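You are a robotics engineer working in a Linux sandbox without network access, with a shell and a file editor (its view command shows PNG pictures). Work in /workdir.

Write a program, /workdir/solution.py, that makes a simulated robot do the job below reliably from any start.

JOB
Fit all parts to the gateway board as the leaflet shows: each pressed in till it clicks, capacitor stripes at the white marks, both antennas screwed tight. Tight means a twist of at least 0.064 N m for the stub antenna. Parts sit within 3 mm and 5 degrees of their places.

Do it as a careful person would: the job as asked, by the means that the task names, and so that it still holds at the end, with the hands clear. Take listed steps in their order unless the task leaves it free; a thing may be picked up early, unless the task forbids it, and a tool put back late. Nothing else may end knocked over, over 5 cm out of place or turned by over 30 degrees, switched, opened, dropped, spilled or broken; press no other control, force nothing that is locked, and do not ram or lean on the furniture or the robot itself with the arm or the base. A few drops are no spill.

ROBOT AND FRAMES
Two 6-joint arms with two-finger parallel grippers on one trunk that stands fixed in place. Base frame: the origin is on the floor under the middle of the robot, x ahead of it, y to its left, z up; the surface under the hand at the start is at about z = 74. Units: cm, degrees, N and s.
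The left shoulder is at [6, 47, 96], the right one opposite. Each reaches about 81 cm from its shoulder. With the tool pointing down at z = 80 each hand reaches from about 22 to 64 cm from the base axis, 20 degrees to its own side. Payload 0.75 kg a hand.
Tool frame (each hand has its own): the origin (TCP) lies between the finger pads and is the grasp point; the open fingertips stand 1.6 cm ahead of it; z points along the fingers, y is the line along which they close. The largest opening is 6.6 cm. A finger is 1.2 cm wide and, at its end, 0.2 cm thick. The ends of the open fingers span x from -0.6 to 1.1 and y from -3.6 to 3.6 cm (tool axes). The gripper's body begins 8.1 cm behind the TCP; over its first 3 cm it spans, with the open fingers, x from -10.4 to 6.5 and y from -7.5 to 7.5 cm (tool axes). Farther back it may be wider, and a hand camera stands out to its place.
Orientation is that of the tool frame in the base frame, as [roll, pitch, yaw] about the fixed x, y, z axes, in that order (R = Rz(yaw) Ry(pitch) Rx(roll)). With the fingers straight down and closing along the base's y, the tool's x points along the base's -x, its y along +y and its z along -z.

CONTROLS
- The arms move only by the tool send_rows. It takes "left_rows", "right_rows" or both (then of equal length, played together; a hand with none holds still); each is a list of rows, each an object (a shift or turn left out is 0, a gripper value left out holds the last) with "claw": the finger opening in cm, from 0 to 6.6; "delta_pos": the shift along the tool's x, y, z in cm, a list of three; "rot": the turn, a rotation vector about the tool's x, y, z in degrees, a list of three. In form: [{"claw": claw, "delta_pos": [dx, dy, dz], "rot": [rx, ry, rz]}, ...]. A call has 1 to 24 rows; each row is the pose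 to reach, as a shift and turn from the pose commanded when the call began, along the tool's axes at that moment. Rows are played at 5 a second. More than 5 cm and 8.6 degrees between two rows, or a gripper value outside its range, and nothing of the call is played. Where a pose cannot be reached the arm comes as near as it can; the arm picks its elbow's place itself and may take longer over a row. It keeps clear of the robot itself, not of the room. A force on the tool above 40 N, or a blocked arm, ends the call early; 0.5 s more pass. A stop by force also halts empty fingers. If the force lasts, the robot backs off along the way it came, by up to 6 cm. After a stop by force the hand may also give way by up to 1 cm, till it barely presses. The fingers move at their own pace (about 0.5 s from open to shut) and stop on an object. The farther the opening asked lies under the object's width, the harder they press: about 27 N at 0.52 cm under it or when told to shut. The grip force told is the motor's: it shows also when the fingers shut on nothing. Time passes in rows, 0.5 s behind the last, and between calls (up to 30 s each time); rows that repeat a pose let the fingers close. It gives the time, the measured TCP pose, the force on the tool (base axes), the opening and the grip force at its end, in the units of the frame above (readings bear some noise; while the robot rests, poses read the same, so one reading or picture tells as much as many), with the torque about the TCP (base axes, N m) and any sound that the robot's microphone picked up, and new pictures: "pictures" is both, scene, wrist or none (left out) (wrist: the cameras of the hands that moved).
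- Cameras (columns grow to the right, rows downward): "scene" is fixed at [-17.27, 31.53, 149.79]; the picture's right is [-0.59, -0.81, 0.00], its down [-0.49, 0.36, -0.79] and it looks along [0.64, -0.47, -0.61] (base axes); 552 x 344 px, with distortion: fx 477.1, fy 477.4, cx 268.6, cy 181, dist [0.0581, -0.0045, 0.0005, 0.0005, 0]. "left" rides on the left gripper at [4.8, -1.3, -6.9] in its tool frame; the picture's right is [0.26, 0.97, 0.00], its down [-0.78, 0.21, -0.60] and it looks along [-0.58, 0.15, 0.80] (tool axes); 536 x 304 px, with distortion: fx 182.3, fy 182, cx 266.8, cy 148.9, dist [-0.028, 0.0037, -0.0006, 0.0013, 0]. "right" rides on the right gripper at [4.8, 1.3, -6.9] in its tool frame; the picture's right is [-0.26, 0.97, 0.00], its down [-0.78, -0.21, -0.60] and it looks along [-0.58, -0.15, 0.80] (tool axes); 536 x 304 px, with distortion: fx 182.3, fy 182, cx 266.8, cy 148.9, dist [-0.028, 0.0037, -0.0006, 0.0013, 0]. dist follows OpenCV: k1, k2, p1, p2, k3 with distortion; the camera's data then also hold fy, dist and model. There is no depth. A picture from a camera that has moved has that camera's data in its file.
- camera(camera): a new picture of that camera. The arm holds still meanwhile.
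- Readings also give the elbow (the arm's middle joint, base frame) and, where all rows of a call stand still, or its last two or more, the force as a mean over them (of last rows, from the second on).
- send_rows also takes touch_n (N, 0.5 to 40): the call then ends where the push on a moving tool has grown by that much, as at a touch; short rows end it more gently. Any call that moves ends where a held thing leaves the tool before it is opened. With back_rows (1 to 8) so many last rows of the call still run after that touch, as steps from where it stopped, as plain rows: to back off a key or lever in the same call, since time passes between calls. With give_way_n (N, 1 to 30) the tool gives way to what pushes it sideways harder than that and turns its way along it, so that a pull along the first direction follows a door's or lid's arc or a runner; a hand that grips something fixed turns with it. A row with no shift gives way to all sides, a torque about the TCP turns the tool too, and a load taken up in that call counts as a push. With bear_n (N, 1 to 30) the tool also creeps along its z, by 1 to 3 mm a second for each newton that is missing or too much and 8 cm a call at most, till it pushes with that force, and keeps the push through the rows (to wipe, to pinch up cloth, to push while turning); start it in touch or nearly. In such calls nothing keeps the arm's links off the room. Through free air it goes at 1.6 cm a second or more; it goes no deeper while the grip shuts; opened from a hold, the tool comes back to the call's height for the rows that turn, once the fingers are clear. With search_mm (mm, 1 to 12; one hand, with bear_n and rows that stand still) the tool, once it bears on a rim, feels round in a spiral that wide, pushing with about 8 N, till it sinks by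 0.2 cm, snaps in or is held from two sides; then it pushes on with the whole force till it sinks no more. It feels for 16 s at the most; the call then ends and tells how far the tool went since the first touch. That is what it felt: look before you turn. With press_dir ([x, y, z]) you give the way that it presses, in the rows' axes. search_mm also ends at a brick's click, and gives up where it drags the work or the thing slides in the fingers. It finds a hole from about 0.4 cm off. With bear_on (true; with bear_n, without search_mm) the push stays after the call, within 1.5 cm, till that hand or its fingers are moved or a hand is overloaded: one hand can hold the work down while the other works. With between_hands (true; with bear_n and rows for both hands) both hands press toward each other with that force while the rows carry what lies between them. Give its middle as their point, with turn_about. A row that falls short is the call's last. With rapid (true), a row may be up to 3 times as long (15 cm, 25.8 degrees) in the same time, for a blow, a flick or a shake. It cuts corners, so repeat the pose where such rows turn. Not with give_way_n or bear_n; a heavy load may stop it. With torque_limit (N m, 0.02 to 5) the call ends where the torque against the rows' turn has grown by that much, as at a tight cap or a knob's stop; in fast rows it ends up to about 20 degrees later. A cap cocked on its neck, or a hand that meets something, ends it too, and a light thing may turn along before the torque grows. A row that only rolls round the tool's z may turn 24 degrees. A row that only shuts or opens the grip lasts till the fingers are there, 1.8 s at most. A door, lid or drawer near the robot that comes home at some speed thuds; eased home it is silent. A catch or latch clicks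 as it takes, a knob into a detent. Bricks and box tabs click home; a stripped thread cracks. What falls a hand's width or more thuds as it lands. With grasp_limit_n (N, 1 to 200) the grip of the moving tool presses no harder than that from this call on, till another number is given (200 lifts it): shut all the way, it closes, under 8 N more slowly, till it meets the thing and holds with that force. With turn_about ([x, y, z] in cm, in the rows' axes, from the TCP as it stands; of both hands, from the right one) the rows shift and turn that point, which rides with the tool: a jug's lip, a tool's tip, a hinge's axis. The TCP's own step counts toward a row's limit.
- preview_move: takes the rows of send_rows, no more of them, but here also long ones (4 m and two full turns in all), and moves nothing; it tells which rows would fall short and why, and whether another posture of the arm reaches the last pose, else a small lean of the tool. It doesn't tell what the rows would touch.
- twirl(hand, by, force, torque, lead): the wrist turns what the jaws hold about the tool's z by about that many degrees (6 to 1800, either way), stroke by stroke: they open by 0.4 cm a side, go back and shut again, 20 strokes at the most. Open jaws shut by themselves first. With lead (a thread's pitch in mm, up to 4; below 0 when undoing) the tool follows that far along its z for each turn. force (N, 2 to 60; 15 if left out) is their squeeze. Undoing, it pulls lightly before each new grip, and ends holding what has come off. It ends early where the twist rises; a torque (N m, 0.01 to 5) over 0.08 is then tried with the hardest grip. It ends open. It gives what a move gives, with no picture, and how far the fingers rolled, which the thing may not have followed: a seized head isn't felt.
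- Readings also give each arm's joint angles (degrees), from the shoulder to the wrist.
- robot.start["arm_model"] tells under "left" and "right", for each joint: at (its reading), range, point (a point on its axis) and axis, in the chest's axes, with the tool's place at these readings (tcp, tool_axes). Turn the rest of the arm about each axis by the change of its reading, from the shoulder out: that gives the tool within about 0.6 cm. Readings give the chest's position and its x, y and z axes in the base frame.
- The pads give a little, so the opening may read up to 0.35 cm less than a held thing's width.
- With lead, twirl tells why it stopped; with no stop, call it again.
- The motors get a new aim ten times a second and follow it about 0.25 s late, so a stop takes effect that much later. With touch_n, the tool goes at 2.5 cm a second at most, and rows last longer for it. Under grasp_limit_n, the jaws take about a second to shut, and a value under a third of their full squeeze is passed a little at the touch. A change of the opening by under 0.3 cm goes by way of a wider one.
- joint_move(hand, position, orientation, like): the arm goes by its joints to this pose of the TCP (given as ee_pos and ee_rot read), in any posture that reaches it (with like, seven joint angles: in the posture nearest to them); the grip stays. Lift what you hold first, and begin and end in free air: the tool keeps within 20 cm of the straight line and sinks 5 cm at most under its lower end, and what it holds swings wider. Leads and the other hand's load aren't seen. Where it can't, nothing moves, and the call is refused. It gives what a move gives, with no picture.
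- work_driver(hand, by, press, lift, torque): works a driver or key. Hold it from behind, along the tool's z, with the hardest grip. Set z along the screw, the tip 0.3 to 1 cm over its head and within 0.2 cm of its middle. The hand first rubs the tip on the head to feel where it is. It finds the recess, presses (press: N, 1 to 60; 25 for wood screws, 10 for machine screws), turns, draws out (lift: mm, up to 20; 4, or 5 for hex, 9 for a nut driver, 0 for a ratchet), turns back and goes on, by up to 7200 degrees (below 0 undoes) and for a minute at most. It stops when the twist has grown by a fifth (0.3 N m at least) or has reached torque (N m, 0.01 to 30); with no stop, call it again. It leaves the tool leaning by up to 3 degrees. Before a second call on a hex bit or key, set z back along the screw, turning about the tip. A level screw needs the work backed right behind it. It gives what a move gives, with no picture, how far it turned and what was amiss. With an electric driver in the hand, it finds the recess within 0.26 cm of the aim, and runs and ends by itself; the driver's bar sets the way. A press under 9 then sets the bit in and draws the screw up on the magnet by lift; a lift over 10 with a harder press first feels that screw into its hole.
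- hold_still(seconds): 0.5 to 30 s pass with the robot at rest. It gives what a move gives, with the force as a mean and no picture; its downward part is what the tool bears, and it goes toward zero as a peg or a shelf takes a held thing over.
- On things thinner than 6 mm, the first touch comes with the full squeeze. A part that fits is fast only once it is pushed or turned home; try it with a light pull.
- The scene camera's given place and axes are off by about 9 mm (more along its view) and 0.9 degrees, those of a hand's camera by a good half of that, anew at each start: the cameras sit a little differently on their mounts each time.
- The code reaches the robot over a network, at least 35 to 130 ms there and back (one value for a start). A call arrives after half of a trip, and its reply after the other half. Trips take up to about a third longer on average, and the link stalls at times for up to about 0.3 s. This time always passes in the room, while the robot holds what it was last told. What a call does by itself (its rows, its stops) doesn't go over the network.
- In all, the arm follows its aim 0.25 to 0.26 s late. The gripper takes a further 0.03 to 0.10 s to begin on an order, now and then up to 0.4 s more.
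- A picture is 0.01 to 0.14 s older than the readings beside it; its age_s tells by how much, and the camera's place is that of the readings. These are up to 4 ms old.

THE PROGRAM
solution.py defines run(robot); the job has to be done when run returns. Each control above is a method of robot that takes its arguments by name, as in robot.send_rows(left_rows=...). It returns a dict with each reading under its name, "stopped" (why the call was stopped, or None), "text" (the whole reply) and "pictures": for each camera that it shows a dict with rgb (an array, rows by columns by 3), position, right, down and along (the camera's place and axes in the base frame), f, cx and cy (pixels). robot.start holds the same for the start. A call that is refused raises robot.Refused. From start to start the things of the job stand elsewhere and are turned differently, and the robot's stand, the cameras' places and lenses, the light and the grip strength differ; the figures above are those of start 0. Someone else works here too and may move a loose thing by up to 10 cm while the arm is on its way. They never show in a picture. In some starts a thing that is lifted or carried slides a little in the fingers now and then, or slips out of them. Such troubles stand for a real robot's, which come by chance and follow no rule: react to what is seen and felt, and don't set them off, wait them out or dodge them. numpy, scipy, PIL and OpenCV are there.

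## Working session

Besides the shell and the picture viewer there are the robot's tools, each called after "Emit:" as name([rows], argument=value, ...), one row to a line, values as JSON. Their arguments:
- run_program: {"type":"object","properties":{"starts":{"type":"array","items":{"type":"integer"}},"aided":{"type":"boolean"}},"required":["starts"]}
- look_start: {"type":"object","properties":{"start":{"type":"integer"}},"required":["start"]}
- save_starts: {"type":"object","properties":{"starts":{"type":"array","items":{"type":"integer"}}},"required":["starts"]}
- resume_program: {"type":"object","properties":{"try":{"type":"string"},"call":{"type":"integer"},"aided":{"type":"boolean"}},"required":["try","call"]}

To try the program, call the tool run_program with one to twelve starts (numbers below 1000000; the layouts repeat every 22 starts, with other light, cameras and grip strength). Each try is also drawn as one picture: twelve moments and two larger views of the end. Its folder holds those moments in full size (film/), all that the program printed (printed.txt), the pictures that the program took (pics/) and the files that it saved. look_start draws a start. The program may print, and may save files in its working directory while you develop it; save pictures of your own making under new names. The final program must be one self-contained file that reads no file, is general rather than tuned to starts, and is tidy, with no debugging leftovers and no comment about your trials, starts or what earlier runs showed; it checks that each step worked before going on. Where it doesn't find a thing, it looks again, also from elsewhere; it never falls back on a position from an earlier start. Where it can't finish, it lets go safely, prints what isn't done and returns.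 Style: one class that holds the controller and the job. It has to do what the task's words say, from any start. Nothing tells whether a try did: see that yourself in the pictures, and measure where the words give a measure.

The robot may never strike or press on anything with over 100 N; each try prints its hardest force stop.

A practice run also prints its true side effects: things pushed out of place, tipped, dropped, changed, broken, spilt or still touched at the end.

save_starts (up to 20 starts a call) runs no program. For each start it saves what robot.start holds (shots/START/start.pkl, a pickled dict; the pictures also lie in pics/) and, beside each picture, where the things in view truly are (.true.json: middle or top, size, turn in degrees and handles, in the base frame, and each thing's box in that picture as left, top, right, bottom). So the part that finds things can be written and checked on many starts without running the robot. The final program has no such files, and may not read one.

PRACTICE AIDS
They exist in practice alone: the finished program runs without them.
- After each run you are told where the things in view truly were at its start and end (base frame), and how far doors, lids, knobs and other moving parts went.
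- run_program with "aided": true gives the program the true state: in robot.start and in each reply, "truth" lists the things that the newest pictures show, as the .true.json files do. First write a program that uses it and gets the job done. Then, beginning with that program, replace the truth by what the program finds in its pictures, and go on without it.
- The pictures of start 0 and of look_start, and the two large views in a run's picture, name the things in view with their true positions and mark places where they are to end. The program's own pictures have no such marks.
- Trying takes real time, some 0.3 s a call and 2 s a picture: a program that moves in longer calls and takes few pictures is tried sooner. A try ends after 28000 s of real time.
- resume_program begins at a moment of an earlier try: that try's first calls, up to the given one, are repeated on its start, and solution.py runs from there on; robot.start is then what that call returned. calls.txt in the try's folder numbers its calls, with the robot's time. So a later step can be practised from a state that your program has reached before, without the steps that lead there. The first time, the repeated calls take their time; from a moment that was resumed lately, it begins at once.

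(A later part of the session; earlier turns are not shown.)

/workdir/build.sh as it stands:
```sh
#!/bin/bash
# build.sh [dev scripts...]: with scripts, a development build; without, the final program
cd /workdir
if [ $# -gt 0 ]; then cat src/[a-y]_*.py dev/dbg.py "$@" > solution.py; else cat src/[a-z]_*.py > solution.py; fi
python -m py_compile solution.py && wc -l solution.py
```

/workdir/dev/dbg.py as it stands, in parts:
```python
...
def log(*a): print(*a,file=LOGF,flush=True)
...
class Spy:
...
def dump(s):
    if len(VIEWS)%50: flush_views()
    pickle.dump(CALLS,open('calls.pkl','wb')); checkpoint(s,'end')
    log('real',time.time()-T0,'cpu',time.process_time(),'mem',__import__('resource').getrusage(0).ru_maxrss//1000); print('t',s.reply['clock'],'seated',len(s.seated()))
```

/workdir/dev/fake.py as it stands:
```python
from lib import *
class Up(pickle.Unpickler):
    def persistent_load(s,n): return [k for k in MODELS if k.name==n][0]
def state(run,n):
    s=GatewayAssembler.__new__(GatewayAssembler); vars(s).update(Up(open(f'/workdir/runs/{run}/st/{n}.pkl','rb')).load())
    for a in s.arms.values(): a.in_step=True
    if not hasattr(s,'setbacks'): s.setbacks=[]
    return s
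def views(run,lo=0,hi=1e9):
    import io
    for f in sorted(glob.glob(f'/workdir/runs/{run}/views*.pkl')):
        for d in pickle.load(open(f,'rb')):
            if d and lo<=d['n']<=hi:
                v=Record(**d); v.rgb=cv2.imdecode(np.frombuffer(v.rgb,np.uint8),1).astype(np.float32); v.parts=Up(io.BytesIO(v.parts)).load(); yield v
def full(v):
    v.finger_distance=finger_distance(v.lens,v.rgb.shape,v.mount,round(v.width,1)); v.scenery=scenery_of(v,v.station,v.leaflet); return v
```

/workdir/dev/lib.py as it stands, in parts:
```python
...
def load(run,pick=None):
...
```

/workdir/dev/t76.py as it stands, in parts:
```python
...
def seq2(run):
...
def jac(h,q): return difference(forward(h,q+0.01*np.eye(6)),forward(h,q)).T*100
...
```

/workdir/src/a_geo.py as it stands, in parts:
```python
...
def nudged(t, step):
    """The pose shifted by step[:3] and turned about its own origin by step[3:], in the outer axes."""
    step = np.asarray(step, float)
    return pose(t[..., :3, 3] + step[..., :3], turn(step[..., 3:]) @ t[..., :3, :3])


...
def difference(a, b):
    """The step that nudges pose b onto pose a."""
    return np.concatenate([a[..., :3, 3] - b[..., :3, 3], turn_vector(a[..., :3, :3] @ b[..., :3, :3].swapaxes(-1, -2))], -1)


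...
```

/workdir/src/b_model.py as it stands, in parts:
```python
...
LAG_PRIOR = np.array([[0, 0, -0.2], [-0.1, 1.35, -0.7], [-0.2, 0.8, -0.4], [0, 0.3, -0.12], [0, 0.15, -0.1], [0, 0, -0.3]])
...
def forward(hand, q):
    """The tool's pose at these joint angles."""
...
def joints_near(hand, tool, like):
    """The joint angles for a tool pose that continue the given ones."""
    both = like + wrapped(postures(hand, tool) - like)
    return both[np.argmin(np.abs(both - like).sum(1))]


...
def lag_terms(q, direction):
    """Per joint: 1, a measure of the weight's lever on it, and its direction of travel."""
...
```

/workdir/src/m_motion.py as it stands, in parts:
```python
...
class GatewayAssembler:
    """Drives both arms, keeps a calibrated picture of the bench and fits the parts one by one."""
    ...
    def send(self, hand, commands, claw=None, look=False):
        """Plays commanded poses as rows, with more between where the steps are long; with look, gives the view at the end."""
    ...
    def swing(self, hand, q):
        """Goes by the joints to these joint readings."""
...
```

```bash
cd /workdir/dev; cat > t77.py <<'E'
from t76 import *
np.set_printoptions(precision=2,suppress=True,linewidth=200)
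ALL=[]
for run in ('021_start0','021_start2','021_start12','021_start5'):
    S=[o for o in seq2(run) if o.h=='right' and o.n<750]; infeel=False
    for a,o in zip(S,S[1:]):
        if o.tag.startswith(('touch_down','bear','creep/feel','creep/press','creep/lay')): infeel=True
        elif o.tag.startswith(('travel','creep/insert')): infeel=False
        o.prev=a; o.run=run
        if not infeel and o.n==a.n+1: ALL.append(o)
E=[o for o in ALL if o.rows==1 and o.tag.startswith(('creep/line','rest/look','rest/pick'))]
print(len(E))
y=np.array([o.q[4]-o.c[4] for o in E]); P=[1,2,4]
def reg(name,X,y=y):
    X=np.c_[X,np.ones(len(y))]; c=np.linalg.lstsq(X,y,rcond=None)[0]; print(name,c,'sd %.3f -> %.3f'%(y.std(),(y-X@c).std()))
reg('dc',np.array([o.dc[P] for o in E]))
reg('gap',np.array([(o.c-o.prev.q)[P] for o in E]))
reg('both',np.array([np.r_[o.dc[P],(o.c-o.prev.q)[P]] for o in E]))
size=np.array([np.linalg.norm(difference(o.cmd,o.prev.cmd)[:3]) for o in E]); rot=np.array([np.linalg.norm(difference(o.cmd,o.prev.cmd)[3:]) for o in E])
ch=np.array([o.dq[4]-o.dc[4] for o in E])
for a,b in ((0,.03),(.03,.06),(.06,.1),(.1,.2),(.2,.3),(.3,.5),(.5,.8),(.8,2)):
    m=(size>=a)&(size<b); print(a,b,m.sum(),'lag sd %.2f'%y[m].std(),'change sd %.2f'%ch[m].std(),'still',(np.abs(np.array([o.dq[4] for o in E]))[m]<.04).mean().round(2))
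for o in E:
    if np.linalg.norm(difference(o.cmd,o.prev.cmd)[:3])<.1: print(o.run[-2:],o.n,o.tag,difference(o.cmd,o.prev.cmd),'dc',o.dc,'dq',o.dq)
E
python t77.py | head -70
```

```text
540
dc [-0.03 -0.12 -0.07  0.09] sd 0.304 -> 0.301
gap [-0.02 -0.17 -0.46 -0.03] sd 0.304 -> 0.266
both [-0.03 -0.04  0.24 -0.05 -0.13 -0.62 -0.08] sd 0.304 -> 0.251
0 0.03 40 lag sd 0.33 change sd 0.20 still 0.55
0.03 0.06 25 lag sd 0.29 change sd 0.17 still 0.36
0.06 0.1 33 lag sd 0.28 change sd 0.22 still 0.24
0.1 0.2 53 lag sd 0.28 change sd 0.37 still 0.28
0.2 0.3 51 lag sd 0.25 change sd 0.41 still 0.06
0.3 0.5 102 lag sd 0.31 change sd 0.33 still 0.14
0.5 0.8 148 lag sd 0.28 change sd 0.35 still 0.19
0.8 2 85 lag sd 0.36 change sd 0.44 still 0.06
t0 154 rest/pick [-0.04 -0.06 -0.05 -0.21  0.08  0.18] dc [-0.02  0.04 -0.05 -0.21  0.02 -0.12] dq [ 0.02 -0.01 -0.03 -0.16 -0.11 -0.  ]
t0 190 creep/line_up [-0.04  0.08 -0.    0.26  0.05  0.27] dc [-0.01 -0.02  0.06  0.33 -0.07 -0.44] dq [ 0.01  0.02 -0.02  0.1  -0.49 -0.23]
t0 243 creep/line_up [ 0.   -0.01 -0.02 -0.12 -0.14 -0.17] dc [ 0.06 -0.1   0.23 -0.25 -0.22  0.27] dq [ 0.01  0.03 -0.17  0.07  0.5  -0.12]
t0 260 creep/line_up [-0.   -0.    0.01  0.    0.    0.  ] dc [ 0.   -0.02  0.    0.    0.01 -0.  ] dq [0. 0. 0. 0. 0. 0.]
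t0 308 creep/line_up [-0.02  0.03  0.    0.09  0.08 -0.05] dc [-0.    0.   -0.05  0.13  0.04 -0.03] dq [0. 0. 0. 0. 0. 0.]
t0 309 creep/line_up [0. 0. 0. 0. 0. 0.] dc [ 0.  0.  0.  0.  0. -0.] dq [ 0.   -0.01  0.    0.    0.01 -0.  ]
t0 336 rest/pick [ 0.06 -0.01  0.02 -0.01 -0.08 -0.13] dc [-0.    0.07 -0.18 -0.06  0.01  0.15] dq [-0.01 -0.    0.02  0.05 -0.11 -0.04]
t0 382 creep/line_up [-0.01  0.03 -0.02  0.18  0.04  0.41] dc [-0.06 -0.01  0.06  0.32 -0.11 -0.66] dq [-0.11  0.   -0.11  0.43  0.   -0.48]
t0 383 creep/line_up [ 0.01 -0.01  0.04  0.17  0.18 -0.1 ] dc [-0.11 -0.   -0.11  0.31  0.18 -0.18] dq [-0.03  0.01 -0.02  0.19  0.03 -0.15]
t0 457 creep/line_up [ 0.01 -0.01 -0.01  0.21  0.11  0.01] dc [-0.11 -0.01  0.05  0.28 -0.06 -0.25] dq [-0.01  0.04 -0.08  0.07  0.11 -0.04]
t0 458 creep/line_up [ 0.    0.    0.02 -0.01  0.05  0.01] dc [-0.01  0.02 -0.08  0.02  0.1  -0.02] dq [-0.03 -0.05  0.07  0.09 -0.09 -0.08]
t0 502 creep/line_up [-0.02 -0.02  0.01 -0.12  0.01 -0.1 ] dc [ 0.03 -0.02  0.   -0.12  0.08  0.18] dq [0. 0. 0. 0. 0. 0.]
t0 503 creep/line_up [0. 0. 0. 0. 0. 0.] dc [ 0.  0. -0.  0.  0.  0.] dq [ 0.01 -0.01  0.03  0.   -0.01  0.01]
t0 557 creep/line_up [ 0.03  0.03  0.03 -0.01 -0.16 -0.03] dc [ 0.04 -0.03 -0.01 -0.12 -0.09  0.13] dq [-0.02 -0.01 -0.02  0.09 -0.03 -0.06]
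t0 558 creep/line_up [ 0.01 -0.    0.02  0.03  0.01 -0.01] dc [-0.02 -0.01 -0.02  0.04  0.03 -0.03] dq [-0.01  0.01 -0.03 -0.    0.03 -0.  ]
t0 617 creep/line_up [-0.02 -0.01  0.01 -0.02  0.06  0.01] dc [-0.01 -0.03 -0.01  0.03  0.1  -0.03] dq [ 0.   -0.02 -0.   -0.    0.02  0.  ]
t0 707 creep/line_up [-0.01 -0.    0.01 -0.05  0.11  0.  ] dc [-0.    0.02 -0.07  0.02  0.17 -0.02] dq [ 0.   -0.02 -0.   -0.    0.02  0.  ]
t0 710 creep/line_up [ 0.    0.   -0.06 -0.01  0.04  0.  ] dc [-0.01  0.12 -0.04  0.03 -0.04 -0.04] dq [ 0.    0.   -0.    0.26 -0.14 -0.22]
t0 711 rest/pick [-0.02 -0.07 -0.   -0.2   0.05 -0.05] dc [ 0.    0.   -0.   -0.29  0.14  0.29] dq [ 0.    0.   -0.04  0.13  0.11 -0.11]
t0 732 creep/line_up [-0.   -0.    0.02 -0.04 -0.04 -0.03] dc [ 0.01 -0.05  0.04 -0.04 -0.03  0.06] dq [ 0.02  0.08 -0.17 -0.    0.32 -0.05]
t2 98 creep/line_up [-0.05 -0.07 -0.   -0.22  0.23 -0.03] dc [-0.    0.06 -0.12 -0.19  0.34  0.12] dq [-0.01  0.   -0.01 -0.15  0.34 -0.04]
t2 162 creep/line_up [-0.01 -0.02 -0.05 -0.04 -0.04 -0.3 ] dc [-0.03  0.07  0.05 -0.04 -0.17  0.31] dq [ 0.02  0.07 -0.18 -0.23 -0.18  0.13]
t2 163 rest/pick [0.03 0.01 0.01 0.09 0.15 0.27] dc [ 0.02  0.07 -0.19  0.06  0.3  -0.3 ] dq [-0.05 -0.02  0.05  0.15 -0.09 -0.28]
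t2 168 creep/line_up [-0.02 -0.05  0.02 -0.07  0.03  0.08] dc [-0.02 -0.05  0.04 -0.06  0.06 -0.06] dq [-0.01 -0.01  0.01  0.   -0.   -0.01]
t2 169 creep/line_up [-0.    0.01  0.    0.04  0.01 -0.01] dc [-0.01 -0.01  0.01  0.05 -0.01 -0.03] dq [-0.01  0.05 -0.09  0.04  0.14  0.06]
t2 224 creep/line_up [-0.    0.   -0.04  0.03 -0.02 -0.02] dc [-0.02  0.12 -0.02  0.07 -0.04 -0.14] dq [-0.01 -0.   -0.04 -0.14  0.01  0.05]
t2 225 creep/line_up [ 0.   -0.    0.    0.02  0.02  0.04] dc [-0.01 -0.   -0.04 -0.1  -0.01  0.08] dq [ 0.   -0.03  0.01 -0.01  0.    0.02]
t2 226 creep/line_up [ 0.   -0.    0.01 -0.   -0.   -0.  ] dc [ 0.   -0.03  0.01 -0.01  0.    0.02] dq [ 0.01 -0.   -0.02 -0.    0.    0.02]
t2 236 creep/line_up [-0.07 -0.04 -0.04 -0.05  0.15 -0.11] dc [-0.02  0.03  0.06  0.08  0.08  0.01] dq [-0.01  0.01 -0.02 -0.    0.01 -0.01]
t2 321 creep/line_up [-0.02 -0.02 -0.02 -0.08 -0.2  -0.23] dc [ 0.06 -0.04  0.14 -0.16 -0.1   0.43] dq [-0.01  0.06  0.17 -0.05 -0.39  0.26]
t2 323 creep/line_up [-0.   -0.01 -0.    0.05  0.   -0.03] dc [-0.02 -0.02  0.04  0.04 -0.05 -0.01] dq [0. 0. 0. 0. 0. 0.]
t2 339 creep/line_up [-0.02 -0.01 -0.05 -0.12 -0.1   0.03] dc [ 0.08  0.03  0.09 -0.18 -0.08  0.18] dq [ 0.03 -0.04  0.08 -0.08 -0.1   0.07]
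t2 340 creep/line_up [-0.    0.    0.    0.   -0.08  0.03] dc [ 0.03 -0.04  0.08 -0.07 -0.09  0.07] dq [ 0.   -0.03  0.06  0.02 -0.    0.1 ]
t2 395 creep/line_up [-0.   -0.   -0.01 -0.   -0.07 -0.14] dc [ 0.01 -0.    0.03 -0.02 -0.03  0.18] dq [-0.01 -0.03  0.18  0.   -0.26  0.12]
t2 396 creep/line_up [-0.02 -0.02 -0.06  0.07 -0.01  0.15] dc [-0.01 -0.03  0.18 -0.01 -0.23 -0.11] dq [ 0.    0.01  0.   -0.   -0.01  0.  ]
t2 397 creep/line_up [-0.   -0.   -0.01 -0.01  0.01 -0.  ] dc [ 0.    0.01  0.   -0.   -0.    0.  ] dq [ 0.    0.01  0.   -0.   -0.01  0.  ]
t2 431 creep/line_up [-0.01 -0.    0.    0.06  0.02 -0.04] dc [-0.02 -0.    0.03  0.12  0.01 -0.08] dq [-0.02  0.02 -0.04 -0.02  0.02  0.  ]
t2 445 creep/line_up [ 0.   -0.   -0.02  0.06 -0.04 -0.14] dc [-0.01 -0.    0.1   0.22 -0.14 -0.13] dq [ 0.   -0.01 -0.   -0.01  0.01  0.02]
t2 446 creep/line_up [ 0.    0.    0.01  0.   -0.02  0.01] dc [-0.   -0.01 -0.   -0.    0.   -0.  ] dq [0. 0. 0. 0. 0. 0.]
t2 460 creep/line_up [-0.04 -0.01 -0.04  0.06  0.22 -0.21] dc [-0.03  0.04  0.06  0.12  0.04  0.12] dq [ 0.02 -0.07  0.09 -0.2   0.09  0.25]
t2 495 creep/line_up [-0.03 -0.01 -0.04 -0.24  0.2   0.22] dc [ 0.    0.08 -0.08  0.28  0.06 -0.57] dq [-0.05 -0.01 -0.01  0.63  0.26 -0.83]
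t2 496 rest/pick [-0.01 -0.01 -0.01  0.01  0.11  0.02] dc [-0.05 -0.01 -0.01  0.16 -0.06 -0.22] dq [-0.02 -0.04  0.01  0.22 -0.17 -0.12]
t2 501 creep/line_up [ 0.03  0.03  0.06  0.01 -0.05  0.  ] dc [ 0.01 -0.02 -0.09  0.04  0.07 -0.07] dq [-0.01  0.05 -0.12 -1.12  0.19  0.92]
t2 502 creep/line_up [ 0.01  0.03 -0.01 -0.17  0.08  0.27] dc [-0.01  0.05 -0.12  0.24  0.06 -0.56] dq [ 0.    0.02 -0.09  0.26  0.11 -0.16]
t2 517 creep/line_up [-0.    0.   -0.01 -0.06  0.01 -0.03] dc [ 0.02  0.04 -0.04  0.    0.08  0.01] dq [-0.02  0.03 -0.05  0.46  0.55 -0.77]
t2 531 creep/line_up [ 0.03  0.01  0.03 -0.03 -0.13 -0.03] dc [ 0.03  0.   -0.02 -0.24  0.06  0.24] dq [-0.01 -0.   -0.02  0.03  0.01 -0.04]
t2 532 creep/line_up [0.   0.   0.01 0.01 0.02 0.  ] dc [-0.01 -0.   -0.02  0.07  0.01 -0.08] dq [-0.04 -0.03  0.03  0.03 -0.11 -0.06]
t2 533 creep/line_up [ 0.   -0.    0.01  0.06  0.02  0.03] dc [-0.04 -0.03  0.03  0.06 -0.08 -0.08] dq [-0.    0.   -0.04  0.04  0.02 -0.04]
t2 560 creep/line_up [ 0.    0.01 -0.04 -0.16  0.16 -0.25] dc [ 0.1  -0.    0.04  0.15 -0.21  0.22] dq [0. 0. 0. 0. 0. 0.]
t2 592 creep/line_up [-0.    0.    0.07 -0.1  -0.02 -0.12] dc [ 0.01 -0.16  0.09 -0.01 -0.06  0.18] dq [ 0.03  0.07 -0.16 -0.15  0.15  0.05]
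t2 629 creep/line_up [ 0.01  0.02 -0.04  0.38  0.01 -0.24] dc [-0.08  0.08  0.01 -0.55  0.06  0.9 ] dq [ 0.01 -0.05  0.01 -1.8   0.09  1.52]
t2 630 creep/line_up [-0.01 -0.02  0.01 -0.31  0.02  0.29] dc [ 0.01 -0.05  0.01  0.22  0.01 -0.63] dq [ 0.07  0.02 -0.    0.9   0.24 -0.97]
t2 647 creep/line_up [-0.04  0.   -0.02 -0.06  0.41 -0.06] dc [ 0.01 -0.01 -0.07 -0.37  0.1   0.66] dq [-0.07 -0.01  0.06 -0.75 -0.1   0.5 ]
t2 648 creep/line_up [ 0.05 -0.01  0.05  0.13 -0.39  0.09] dc [-0.07 -0.01  0.06  0.24 -0.17 -0.59] dq [ 0.11  0.03 -0.03  0.4   0.04 -0.2 ]
t2 683 creep/line_up [ 0.02  0.02  0.08 -0.04  0.07  0.14] dc [ 0.02 -0.02 -0.12 -0.05  0.14 -0.21] dq [-0.01  0.01 -0.03 -0.    0.01 -0.01]
t2 684 creep/line_up [ 0.   -0.    0.    0.    0.02 -0.02] dc [-0.01  0.01 -0.03  0.02  0.02 -0.01] dq [ 0.   -0.01  0.   -0.    0.01 -0.  ]
12 153 creep/line_up [ 0.01  0.03  0.09 -0.03  0.09  0.48] dc [-0.01  0.01 -0.21  0.11  0.23 -0.55] dq [-0.03 -0.07  0.15 -0.   -0.46 -0.11]
12 171 rest/pick [-0.01  0.05 -0.01  0.09  0.09 -0.27] dc [-0.03  0.04 -0.04  0.23 -0.01  0.06] dq [ 0.01 -0.05  0.12 -0.06 -0.27  0.05]
```

```bash
cd /workdir; cat > dev/x12.py <<'E'
def run(robot):
    s=GatewayAssembler(Spy(robot)); h='right'; a=s.arms[h]; R=[]
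    try:
        q0=np.array([35,-35,70,15,55,10.]); s.swing(h,q0); base=a.command.copy()
        def go(tag,steps):
            s.send(h,[nudged(base,x) for x in steps]); c=joints_near(h,a.command,a.q); R.append((tag,np.array(steps[-1]),c,a.q.copy()))
        E=np.eye(6)
        for k,d in ((2,-.03),(0,.03),(4,.06)):
            go('pre',[-E[k]*d*100,-E[k]*d*50,E[k]*0])
            for i in range(30): go('ramp%d'%k,[E[k]*d*i])
        for n in (1,3):
          for i in range(5):
            go('A',[E[2]*1.5+E[4]*2]); go('B%d'%n,[E[0]*0]*n)
        rng=np.random.default_rng(0)
        for i in range(14):
            go('A',[rng.normal(0,1,6)*[1,1,1,2,2,2]]); go('C',[E[0]*0])
    except Exception: log(traceback.format_exc())
    pickle.dump(R,open('R.pkl','wb'))
E
./build.sh dev/x12.py
```

```text
2463 solution.py
```

Emit:
run_program(starts=[1], aided=true)

```text
start 1: the program ran to its end; ended at 2 s after 1 calls; force stops 1, the hardest at 40 N; side effects: gate board is still touched; picture: runs/022_start1/film.png
truly, at the start (base frame, cm): medium shield can middle [49.6, 20.3, 74.6], turned -151.0 degrees; small shield can middle [44.0, -75.7, 75.0], turned 128.0 degrees; long shield can middle [60.8, 3.9, 74.9], turned 37.0 degrees; heat sink middle [67.7, -52.5, 75.0], turned -16.0 degrees; heat sink middle [49.5, 3.3, 75.5], turned -75.0 degrees; blade fuse middle [30.9, -31.5, 74.2], turned 113.0 degrees; blade fuse middle [35.8, -38.5, 74.2], turned -142.0 degrees; three-way terminal plug middle [33.3, -64.0, 75.2], turned -55.0 degrees; four-way terminal plug middle [55.7, 18.9, 75.2], turned -78.0 degrees; five-way terminal plug middle [63.0, -42.1, 75.2], turned -118.0 degrees; plug-in relay middle [53.7, -3.9, 76.2], turned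 158.0 degrees; plug-in relay middle [46.7, -47.5, 75.2], turned 90.0 degrees; plug-in relay middle [62.1, -6.4, 75.7], turned -148.0 degrees; capacitor middle [51.3, -52.6, 76.2], turned 26.0 degrees; capacitor middle [30.6, -51.6, 75.1], turned 127.0 degrees; radio card middle [50.7, -59.5, 75.1], turned -103.0 degrees
truly, at the end (base frame, cm): medium shield can middle [49.6, 20.3, 74.6], turned -151.0 degrees; small shield can middle [44.0, -75.7, 75.0], turned 128.0 degrees; long shield can middle [60.8, 3.9, 74.9], turned 37.0 degrees; heat sink middle [67.7, -52.5, 75.0], turned -16.0 degrees; heat sink middle [49.5, 3.3, 75.5], turned -75.0 degrees; three-way terminal plug middle [33.3, -64.0, 75.2], turned -55.0 degrees; four-way terminal plug middle [55.7, 18.9, 75.2], turned -78.0 degrees; five-way terminal plug middle [63.0, -42.1, 75.2], turned -118.0 degrees; plug-in relay middle [53.7, -3.9, 76.2], turned 158.0 degrees; plug-in relay middle [46.7, -47.5, 75.2], turned 90.0 degrees; plug-in relay middle [62.1, -6.4, 75.7], turned -148.0 degrees; capacitor middle [51.3, -52.6, 76.2], turned 26.0 degrees; capacitor middle [30.6, -51.6, 75.1], turned 127.0 degrees; radio card middle [50.7, -59.5, 75.1], turned -103.0 degrees; radio card middle [26.7, 1.4, 74.6], turned -70.0 degrees; stub antenna middle [43.5, -8.7, 77.4], turned -90.0 degrees
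```

```bash
cd /workdir; sed -i "s/q0=np.array(\[35,-35,70,15,55,10.\]); s.swing(h,q0)/s.swing('left',PARKED); q0=s.posture(h,pose([42,-22,90],about(EZ,30)@about(EY,-20)@DOWN))[0]; s.swing(h,q0)/" dev/x12.py; ./build.sh dev/x12.py
```

```text
2463 solution.py
```

Emit:
run_program(starts=[1], aided=true)

```text
start 1: the program ran to its end; ended at 124 s after 143 calls; force stops 0; side effects: none; picture: runs/023_start1/film.png
truly, at the start (base frame, cm): medium shield can middle [49.6, 20.3, 74.6], turned -151.0 degrees; small shield can middle [44.0, -75.7, 75.0], turned 128.0 degrees; long shield can middle [60.8, 3.9, 74.9], turned 37.0 degrees; heat sink middle [67.7, -52.5, 75.0], turned -16.0 degrees; heat sink middle [49.5, 3.3, 75.5], turned -75.0 degrees; blade fuse middle [30.9, -31.5, 74.2], turned 113.0 degrees; blade fuse middle [35.8, -38.5, 74.2], turned -142.0 degrees; three-way terminal plug middle [33.3, -64.0, 75.2], turned -55.0 degrees; four-way terminal plug middle [55.7, 18.9, 75.2], turned -78.0 degrees; five-way terminal plug middle [63.0, -42.1, 75.2], turned -118.0 degrees; plug-in relay middle [53.7, -3.9, 76.2], turned 158.0 degrees; plug-in relay middle [46.7, -47.5, 75.2], turned 90.0 degrees; plug-in relay middle [62.1, -6.4, 75.7], turned -148.0 degrees; capacitor middle [51.3, -52.6, 76.2], turned 26.0 degrees; capacitor middle [30.6, -51.6, 75.1], turned 127.0 degrees; radio card middle [50.7, -59.5, 75.1], turned -103.0 degrees
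truly, at the end (base frame, cm): medium shield can middle [49.6, 20.3, 74.6], turned -151.0 degrees; small shield can middle [44.0, -75.7, 75.0], turned 128.0 degrees; long shield can middle [60.8, 3.9, 74.9], turned 37.0 degrees; heat sink middle [67.7, -52.5, 75.0], turned -16.0 degrees; heat sink middle [49.5, 3.3, 75.5], turned -75.0 degrees; blade fuse middle [30.9, -31.5, 74.2], turned 113.0 degrees; three-way terminal plug middle [33.3, -64.0, 75.2], turned -55.0 degrees; four-way terminal plug middle [55.7, 18.9, 75.2], turned -78.0 degrees; five-way terminal plug middle [63.0, -42.1, 75.2], turned -118.0 degrees; plug-in relay middle [53.7, -3.9, 76.2], turned 158.0 degrees; plug-in relay middle [46.7, -47.5, 75.2], turned 90.0 degrees; plug-in relay middle [62.1, -6.4, 75.7], turned -148.0 degrees; capacitor middle [51.3, -52.6, 76.2], turned 26.0 degrees; capacitor middle [30.6, -51.6, 75.1], turned 127.0 degrees; radio card middle [50.7, -59.5, 75.1], turned -103.0 degrees; radio card middle [26.7, 1.4, 74.6], turned -70.0 degrees
```

```bash
cd /workdir/dev; python - <<'E'
from lib import *
np.set_printoptions(precision=2,suppress=True,linewidth=200)
R=pickle.load(open('/workdir/runs/023_start1/R.pkl','rb'))
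for t,x,c,q in R:
    if t!='A': print(t,x[[0,2,4]],(q-c).round(2)) 
E
```

```text
pre [0. 0. 0.] [ 0.24  0.38 -0.31 -0.1   0.8   0.09]
ramp2 [-0. -0. -0.] [ 0.25  0.48 -0.32 -0.11  0.71  0.11]
ramp2 [-0.   -0.03 -0.  ] [ 0.26  0.46 -0.31 -0.12  0.72  0.12]
ramp2 [-0.   -0.06 -0.  ] [ 0.21  0.41 -0.15 -0.04  0.61 -0.09]
ramp2 [-0.   -0.09 -0.  ] [ 0.2   0.42 -0.22 -0.03  0.66 -0.1 ]
ramp2 [-0.   -0.12 -0.  ] [ 0.23  0.4  -0.21 -0.1   0.68  0.08]
ramp2 [-0.   -0.15 -0.  ] [ 0.2   0.4  -0.17 -0.09  0.63  0.05]
ramp2 [-0.   -0.18 -0.  ] [ 0.19  0.42 -0.19 -0.08  0.64  0.03]
ramp2 [-0.   -0.21 -0.  ] [ 0.21  0.47 -0.1  -0.04  0.5  -0.08]
ramp2 [-0.   -0.24 -0.  ] [ 0.22  0.44 -0.08 -0.11  0.52  0.08]
ramp2 [-0.   -0.27 -0.  ] [ 0.17  0.6  -0.16 -0.03  0.42 -0.11]
ramp2 [-0.  -0.3 -0. ] [ 0.17  0.57 -0.14 -0.03  0.43 -0.12]
ramp2 [-0.   -0.33 -0.  ] [ 0.21  0.57 -0.1  -0.03  0.5  -0.08]
ramp2 [-0.   -0.36 -0.  ] [ 0.24  0.56 -0.04 -0.11  0.45  0.1 ]
ramp2 [-0.   -0.39 -0.  ] [ 0.19  0.68 -0.03 -0.05  0.51  0.02]
ramp2 [-0.   -0.42 -0.  ] [ 0.18  0.72 -0.09 -0.02  0.63 -0.02]
ramp2 [-0.   -0.45 -0.  ] [ 0.2   0.69 -0.08 -0.05  0.56  0.02]
ramp2 [-0.   -0.48 -0.  ] [ 0.2   0.71 -0.11 -0.05  0.57  0.03]
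ramp2 [-0.   -0.51 -0.  ] [ 0.2   0.69 -0.13 -0.05  0.6   0.02]
ramp2 [-0.   -0.54 -0.  ] [ 0.21  0.65 -0.11 -0.1   0.42  0.07]
ramp2 [-0.   -0.57 -0.  ] [ 0.21  0.63 -0.13 -0.09  0.46  0.07]
ramp2 [-0.  -0.6 -0. ] [ 0.2   0.64 -0.19 -0.06  0.61  0.03]
ramp2 [-0.   -0.63 -0.  ] [ 0.19  0.6  -0.15 -0.05  0.62  0.01]
ramp2 [-0.   -0.66 -0.  ] [ 0.17  0.56 -0.19 -0.04  0.69 -0.03]
ramp2 [-0.   -0.69 -0.  ] [ 0.17  0.54 -0.18 -0.04  0.7  -0.02]
ramp2 [-0.   -0.72 -0.  ] [ 0.17  0.55 -0.21 -0.03  0.73 -0.03]
ramp2 [-0.   -0.75 -0.  ] [ 0.16  0.56 -0.23 -0.03  0.73 -0.04]
ramp2 [-0.   -0.78 -0.  ] [ 0.14  0.53 -0.23 -0.02  0.76 -0.06]
ramp2 [-0.   -0.81 -0.  ] [ 0.14  0.52 -0.24 -0.02  0.78 -0.07]
ramp2 [-0.   -0.84 -0.  ] [ 0.15  0.65 -0.25 -0.05  0.56 -0.02]
ramp2 [-0.   -0.87 -0.  ] [ 0.1   0.63 -0.17 -0.01  0.6  -0.11]
pre [0. 0. 0.] [ 0.08  0.36  1.12 -0.12 -0.12  0.19]
ramp0 [0. 0. 0.] [ 0.12  0.42  1.02 -0.19 -0.06  0.36]
ramp0 [0.03 0.   0.  ] [ 0.15  0.4   1.03 -0.21 -0.05  0.41]
ramp0 [0.06 0.   0.  ] [ 0.12  0.35  1.13 -0.06 -0.21  0.26]
ramp0 [0.09 0.   0.  ] [ 0.15  0.32  1.15 -0.08 -0.2   0.31]
ramp0 [0.12 0.   0.  ] [ 0.15  0.29  1.1   0.   -0.02  0.15]
ramp0 [0.15 0.   0.  ] [ 0.22  0.41  1.07 -0.18 -0.01  0.36]
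ramp0 [0.18 0.   0.  ] [ 0.19  0.53  0.86 -0.02 -0.03  0.21]
ramp0 [0.21 0.   0.  ] [ 0.21  0.51  0.86 -0.03 -0.01  0.24]
ramp0 [0.24 0.   0.  ] [ 0.25  0.49  0.88 -0.05 -0.    0.28]
ramp0 [0.27 0.   0.  ] [ 0.26  0.44  0.9  -0.06  0.03  0.3 ]
ramp0 [0.3 0.  0. ] [0.1  0.39 0.95 0.03 0.02 0.08]
ramp0 [0.33 0.   0.  ] [0.13 0.37 0.97 0.01 0.01 0.12]
ramp0 [0.36 0.   0.  ] [0.15 0.33 1.   0.   0.02 0.15]
ramp0 [0.39 0.   0.  ] [ 0.18  0.49  1.   -0.16 -0.02  0.3 ]
ramp0 [0.42 0.   0.  ] [ 0.15  0.44  1.1  -0.01 -0.18  0.16]
ramp0 [0.45 0.   0.  ] [ 0.11  0.4   1.13  0.01 -0.17  0.11]
ramp0 [0.48 0.   0.  ] [ 0.16  0.38  1.16 -0.02 -0.18  0.18]
ramp0 [0.51 0.   0.  ] [ 0.18  0.36  1.16 -0.03 -0.16  0.21]
ramp0 [0.54 0.   0.  ] [ 0.2   0.33  1.19 -0.04 -0.15  0.23]
ramp0 [0.57 0.   0.  ] [ 0.21  0.29  1.19 -0.05 -0.12  0.24]
ramp0 [0.6 0.  0. ] [ 0.13  0.39  0.99  0.   -0.02  0.13]
ramp0 [0.63 0.   0.  ] [ 0.15  0.36  0.98 -0.01  0.02  0.15]
ramp0 [0.66 0.   0.  ] [ 0.11  0.3   1.1  -0.07 -0.14  0.26]
ramp0 [0.69 0.   0.  ] [ 0.13  0.28  1.1  -0.08 -0.12  0.29]
ramp0 [0.72 0.   0.  ] [ 0.15  0.25  1.13 -0.09 -0.11  0.31]
ramp0 [0.75 0.   0.  ] [ 0.17  0.3   1.19 -0.11 -0.22  0.35]
ramp0 [0.78 0.   0.  ] [ 0.03  0.38  1.1  -0.01 -0.13  0.13]
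ramp0 [0.81 0.   0.  ] [ 0.05  0.31  1.22 -0.04 -0.26  0.18]
ramp0 [0.84 0.   0.  ] [ 0.07  0.3   1.23 -0.06 -0.27  0.21]
ramp0 [0.87 0.   0.  ] [-0.    0.25  1.32  0.04 -0.32 -0.02]
pre [0. 0. 0.] [ 0.22  0.24  1.49 -0.63 -0.52  0.54]
ramp4 [0. 0. 0.] [ 0.2   0.29  1.38 -0.41 -0.28  0.34]
ramp4 [0.   0.   0.06] [ 0.2   0.25  1.43 -0.47 -0.34  0.38]
ramp4 [0.   0.   0.12] [ 0.03  0.25  1.39  0.18 -0.31 -0.21]
ramp4 [0.   0.   0.18] [ 0.04  0.26  1.38  0.12 -0.34 -0.16]
ramp4 [0.   0.   0.24] [ 0.06  0.2   1.48  0.04 -0.53 -0.09]
ramp4 [0.  0.  0.3] [ 0.06  0.19  1.49 -0.02 -0.58 -0.05]
ramp4 [0.   0.   0.36] [ 0.08  0.21  1.45 -0.06 -0.51 -0.02]
ramp4 [0.   0.   0.42] [ 0.05  0.16  1.41 -0.08 -0.37 -0.05]
ramp4 [0.   0.   0.48] [ 0.14  0.38  1.23 -0.3  -0.23  0.2 ]
ramp4 [0.   0.   0.54] [-0.02  0.35  1.26  0.3  -0.34 -0.34]
ramp4 [0.  0.  0.6] [-0.01  0.34  1.28  0.24 -0.4  -0.29]
ramp4 [0.   0.   0.66] [-0.08  0.32  1.3   0.23 -0.45 -0.36]
ramp4 [0.   0.   0.72] [-0.07  0.29  1.34  0.17 -0.51 -0.32]
ramp4 [0.   0.   0.78] [-0.07  0.28  1.37  0.11 -0.57 -0.28]
ramp4 [0.   0.   0.84] [-0.05  0.28  1.35  0.05 -0.61 -0.23]
ramp4 [0.  0.  0.9] [-0.04  0.26  1.39 -0.01 -0.68 -0.18]
ramp4 [0.   0.   0.96] [-0.02  0.35  1.22  0.16  0.06 -0.21]
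ramp4 [0.   0.   1.02] [-0.01  0.33  1.23  0.1   0.01 -0.17]
ramp4 [0.   0.   1.08] [ 0.    0.29  1.3   0.02 -0.17 -0.11]
ramp4 [0.   0.   1.14] [ 0.01  0.28  1.32 -0.04 -0.22 -0.07]
ramp4 [0.  0.  1.2] [ 0.05  0.3   1.27 -0.11 -0.25  0.01]
ramp4 [0.   0.   1.26] [ 0.06  0.29  1.29 -0.16 -0.29  0.05]
ramp4 [0.   0.   1.32] [ 0.07  0.29  1.27 -0.22 -0.33  0.1 ]
ramp4 [0.   0.   1.38] [ 0.08  0.25  1.36 -0.26 -0.33  0.13]
ramp4 [0.   0.   1.44] [-0.06  0.39  1.29  0.34 -0.39 -0.38]
ramp4 [0.  0.  1.5] [-0.07  0.37  1.3   0.29 -0.43 -0.37]
ramp4 [0.   0.   1.56] [-0.05  0.37  1.3   0.23 -0.47 -0.31]
ramp4 [0.   0.   1.62] [-0.05  0.36  1.3   0.18 -0.52 -0.29]
ramp4 [0.   0.   1.68] [-0.06  0.39  1.31  0.18 -0.3  -0.3 ]
ramp4 [0.   0.   1.74] [-0.04  0.36  1.34  0.11 -0.35 -0.25]
B1 [0. 0. 0.] [-0.44  0.58  0.72  0.31 -0.16 -0.64]
B1 [0. 0. 0.] [-0.59  0.5   0.58  0.39 -0.06 -0.85]
B1 [0. 0. 0.] [-0.66  0.49  0.22  0.95  0.08 -1.46]
B1 [0. 0. 0.] [-0.68  0.53  0.22  0.55  0.16 -1.26]
B1 [0. 0. 0.] [-0.51  0.49  0.11  0.47  0.42 -0.77]
B3 [0. 0. 0.] [-0.31  0.53  0.34  0.2  -0.03 -0.45]
B3 [0. 0. 0.] [-0.49  0.49  0.33  0.37  0.31 -0.76]
B3 [0. 0. 0.] [-0.32  0.52  0.33  0.39  0.08 -0.6 ]
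B3 [0. 0. 0.] [-0.26  0.45  0.56  0.17 -0.17 -0.37]
B3 [0. 0. 0.] [-0.23  0.47  0.62  0.02 -0.03 -0.23]
C [0. 0. 0.] [-0.26  0.27  1.03  0.12 -0.36 -0.51]
C [0. 0. 0.] [-0.11  1.62  0.38  0.   -0.14 -0.26]
C [0. 0. 0.] [-0.47  0.17  1.9   0.35 -0.84 -0.78]
C [0. 0. 0.] [-0.44  0.84  1.43  0.37 -0.44 -0.66]
C [0. 0. 0.] [-0.4   1.64  0.21 -0.37 -0.26  0.03]
C [0. 0. 0.] [-0.44  0.37  0.98  0.76  0.16 -1.37]
C [0. 0. 0.] [-0.7   0.16  1.5   0.37 -0.52 -0.83]
C [0. 0. 0.] [-0.5   1.31  0.18  0.7   0.22 -0.91]
C [0. 0. 0.] [ 0.18  1.24  0.66 -0.45 -0.21 -0.02]
C [0. 0. 0.] [-0.13 -0.12  1.85  0.02 -0.67 -0.02]
C [0. 0. 0.] [-0.65  0.15  1.28  0.43  0.1  -0.56]
C [0. 0. 0.] [-0.17  1.49  0.16 -0.07  0.11 -0.09]
C [0. 0. 0.] [-0.81  0.69  0.68  0.2  -0.22 -1.18]
C [0. 0. 0.] [-0.25  1.44  0.63 -0.26 -0.49  0.  ]
```

```bash
cd /workdir/dev; cat > t78.py <<'E'
from t76 import *
from scipy.optimize import minimize
np.set_printoptions(precision=3,suppress=True,linewidth=200)
RUNS={}
for run,hi in (('021_start0',700),('021_start2',700),('021_start12',330),('023_start1',999)):
    S=[o for o in seq2(run) if o.h=='right' and o.n<hi]; infeel=False
    for o in S:
        if o.tag.startswith(('touch_down','bear','creep/feel','creep/press','creep/lay')): infeel=True
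        elif o.tag.startswith(('travel','creep/insert','lift')): infeel=False
        d=np.diff(o.cs,axis=0)[::-1]; s=np.sign(d[0]); tr=(d*np.cumprod(np.sign(d)==s,0)).sum(0); mono=np.abs(tr-o.dc)<1e-6
        o.s=np.where(mono,np.sign(o.dq),s); o.ok=np.where(mono,np.abs(o.dq)>[.1,.12,.2,.2,.2,.2],np.abs(tr)>[1.2,2.6,1.8,1,1,1.2])&(not infeel)&(o.name!='joint_move')&(abs(o.q[4])>20)
        P=forward('right',o.cs); D=difference(P[1:],P[:-1]); o.L=np.linalg.norm(D[:,:3],axis=1).sum(); o.A=np.linalg.norm(D[:,3:],axis=1).sum()
        T=lag_terms(o.q,o.s); o.T=np.c_[T,T[:,1]*T[:,2]]; o.Ji=np.linalg.inv(jac('right',o.q))
    co=[]
    for j in range(6):
        E=[o for o in S if o.ok[j]]; A=np.array([o.T[j] for o in E]); y=np.array([o.q[j]-o.c[j] for o in E]); pr=np.r_[LAG_PRIOR[j],0]; c=np.linalg.solve(A.T@A+.3*np.eye(4),A.T@y+.3*pr); co.append(c)
    co=np.array(co); print(run,co.round(2).tolist())
    for o in S: o.r=o.q-o.c-(co*o.T).sum(1)
    RUNS[run]=S
def score(x,report=False):
    sp,sz,sr,L0,ka,k0=np.exp(x[:6]); sj=np.exp(x[6:]); S0=np.diag([sp**2,sp**2,sz**2]+[sr**2]*3); tot=0; out=[]
    for S in RUNS.values():
        m=np.zeros(6); P=S0.copy()
        for o in S:
            rho=np.exp(-(o.L+ka*o.A)/L0-k0); m=rho*m; P=rho**2*P+(1-rho**2)*S0
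            if o.ok.any():
                H=o.Ji[o.ok]; e=o.r[o.ok]-H@m; V=H@P@H.T+np.diag(sj[o.ok]**2); Vi=np.linalg.inv(V); d=e@Vi@e; w=(5+len(e))/(5+d)
                tot+=np.log(np.linalg.det(V))/2+(5+len(e))/2*np.log1p(d/5); K=P@H.T@Vi
                if report: out+=[(j,o.L,r,a) for j,r,a in zip(np.nonzero(o.ok)[0],o.r[o.ok],e)]
                m=m+K@e; P=P-K@H@P
    if report:
        out=np.array(out)
        for a,b in ((0,.15),(.15,.5),(.5,1.2),(1.2,3),(3,999)):
            print(a,b,' | '.join('%d %.2f>%.2f'%(m.sum(),out[m,2].std(),out[m,3].std()) for j in range(6) for m in [(out[:,0]==j)&(out[:,1]>=a)&(out[:,1]<b)]))
    return tot
x=np.log([.12,.12,.2,3,.3,.05]+[.1]*6); r=minimize(score,x,method='L-BFGS-B',options=dict(maxiter=25)); print(np.exp(r.x),r.fun); score(r.x,True)
E
time python t78.py
```

```text
021_start0 [[-0.04, 0.0, -0.22, 0.0], [-0.2, 1.55, -0.22, -0.54], [0.24, 0.13, -0.54, 0.23], [-0.0, 0.68, -0.06, -0.09], [0.07, 0.44, -0.01, 0.12], [-0.09, 0.0, -0.17, 0.0]]
021_start2 [[-0.03, 0.0, -0.27, 0.0], [-0.02, 1.24, -0.02, -0.76], [-0.1, 0.77, -0.42, 0.14], [-0.01, 0.53, -0.09, -0.06], [0.03, 0.09, -0.01, 0.02], [-0.04, 0.0, -0.21, 0.0]]
021_start12 [[-0.02, 0.0, -0.2, 0.0], [-0.36, 1.67, 0.04, -0.82], [0.14, 0.33, -0.45, 0.27], [0.01, 0.47, -0.13, 0.22], [0.05, 0.08, -0.03, -0.06], [-0.04, 0.0, -0.29, 0.0]]Traceback (most recent call last):
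  File "/workdir/dev/t78.py", line 6, in <module>
    S=[o for o in seq2(run) if o.h=='right' and o.n<hi]; infeel=False
                  ~~~~^^^^^
  File "/workdir/dev/t76.py", line 4, in seq2
    C=pickle.load(open(f'/workdir/runs/{run}/calls.pkl','rb'))
                  ~~~~^^^^^^^^^^^^^^^^^^^^^^^^^^^^^^^^^^^^^^^
FileNotFoundError: [Errno 2] No such file or directory: '/workdir/runs/023_start1/calls.pkl'

real	0m7.393s
user	0m6.979s
sys	0m0.200s
```

```bash
cd /workdir; ls; wc -l src/*; cat build.sh; ls runs | tail -30; df -h . | tail -1
```

```text
__pycache__
build.sh
dev
mont.py
pics
runs
shots
solution.py
src
src_v1
start0
up.py
v
   183 src/a_geo.py
   277 src/b_model.py
   171 src/b_parts.py
   203 src/c_see.py
   372 src/d_fit.py
    95 src/e_plan.py
   275 src/m_motion.py
   173 src/n_calibrate.py
   102 src/o_find.py
   134 src/p_plan.py
   172 src/q_handle.py
    65 src/r_screw.py
   137 src/s_job.py
     4 src/z_run.py
  2363 total
#!/bin/bash
# build.sh [dev scripts...]: with scripts, a development build; without, the final program
cd /workdir
if [ $# -gt 0 ]; then cat src/[a-y]_*.py dev/dbg.py "$@" > solution.py; else cat src/[a-z]_*.py > solution.py; fi
python -m py_compile solution.py && wc -l solution.py
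011_start3
012_start13
012_start3
013_start0
013_start1
013_start14
013_start2
013_start7
013_start9
014_start1
014_start9
015_start1
015_start9
016_start1
017_start1
017_start9
018_start0
018_start1
018_start2
018_start3
018_start4
018_start9
019_start1
020_start1
021_start0
021_start12
021_start2
021_start5
022_start1
023_start1
/dev/vda        252G  2.8G   79G   4% /
```

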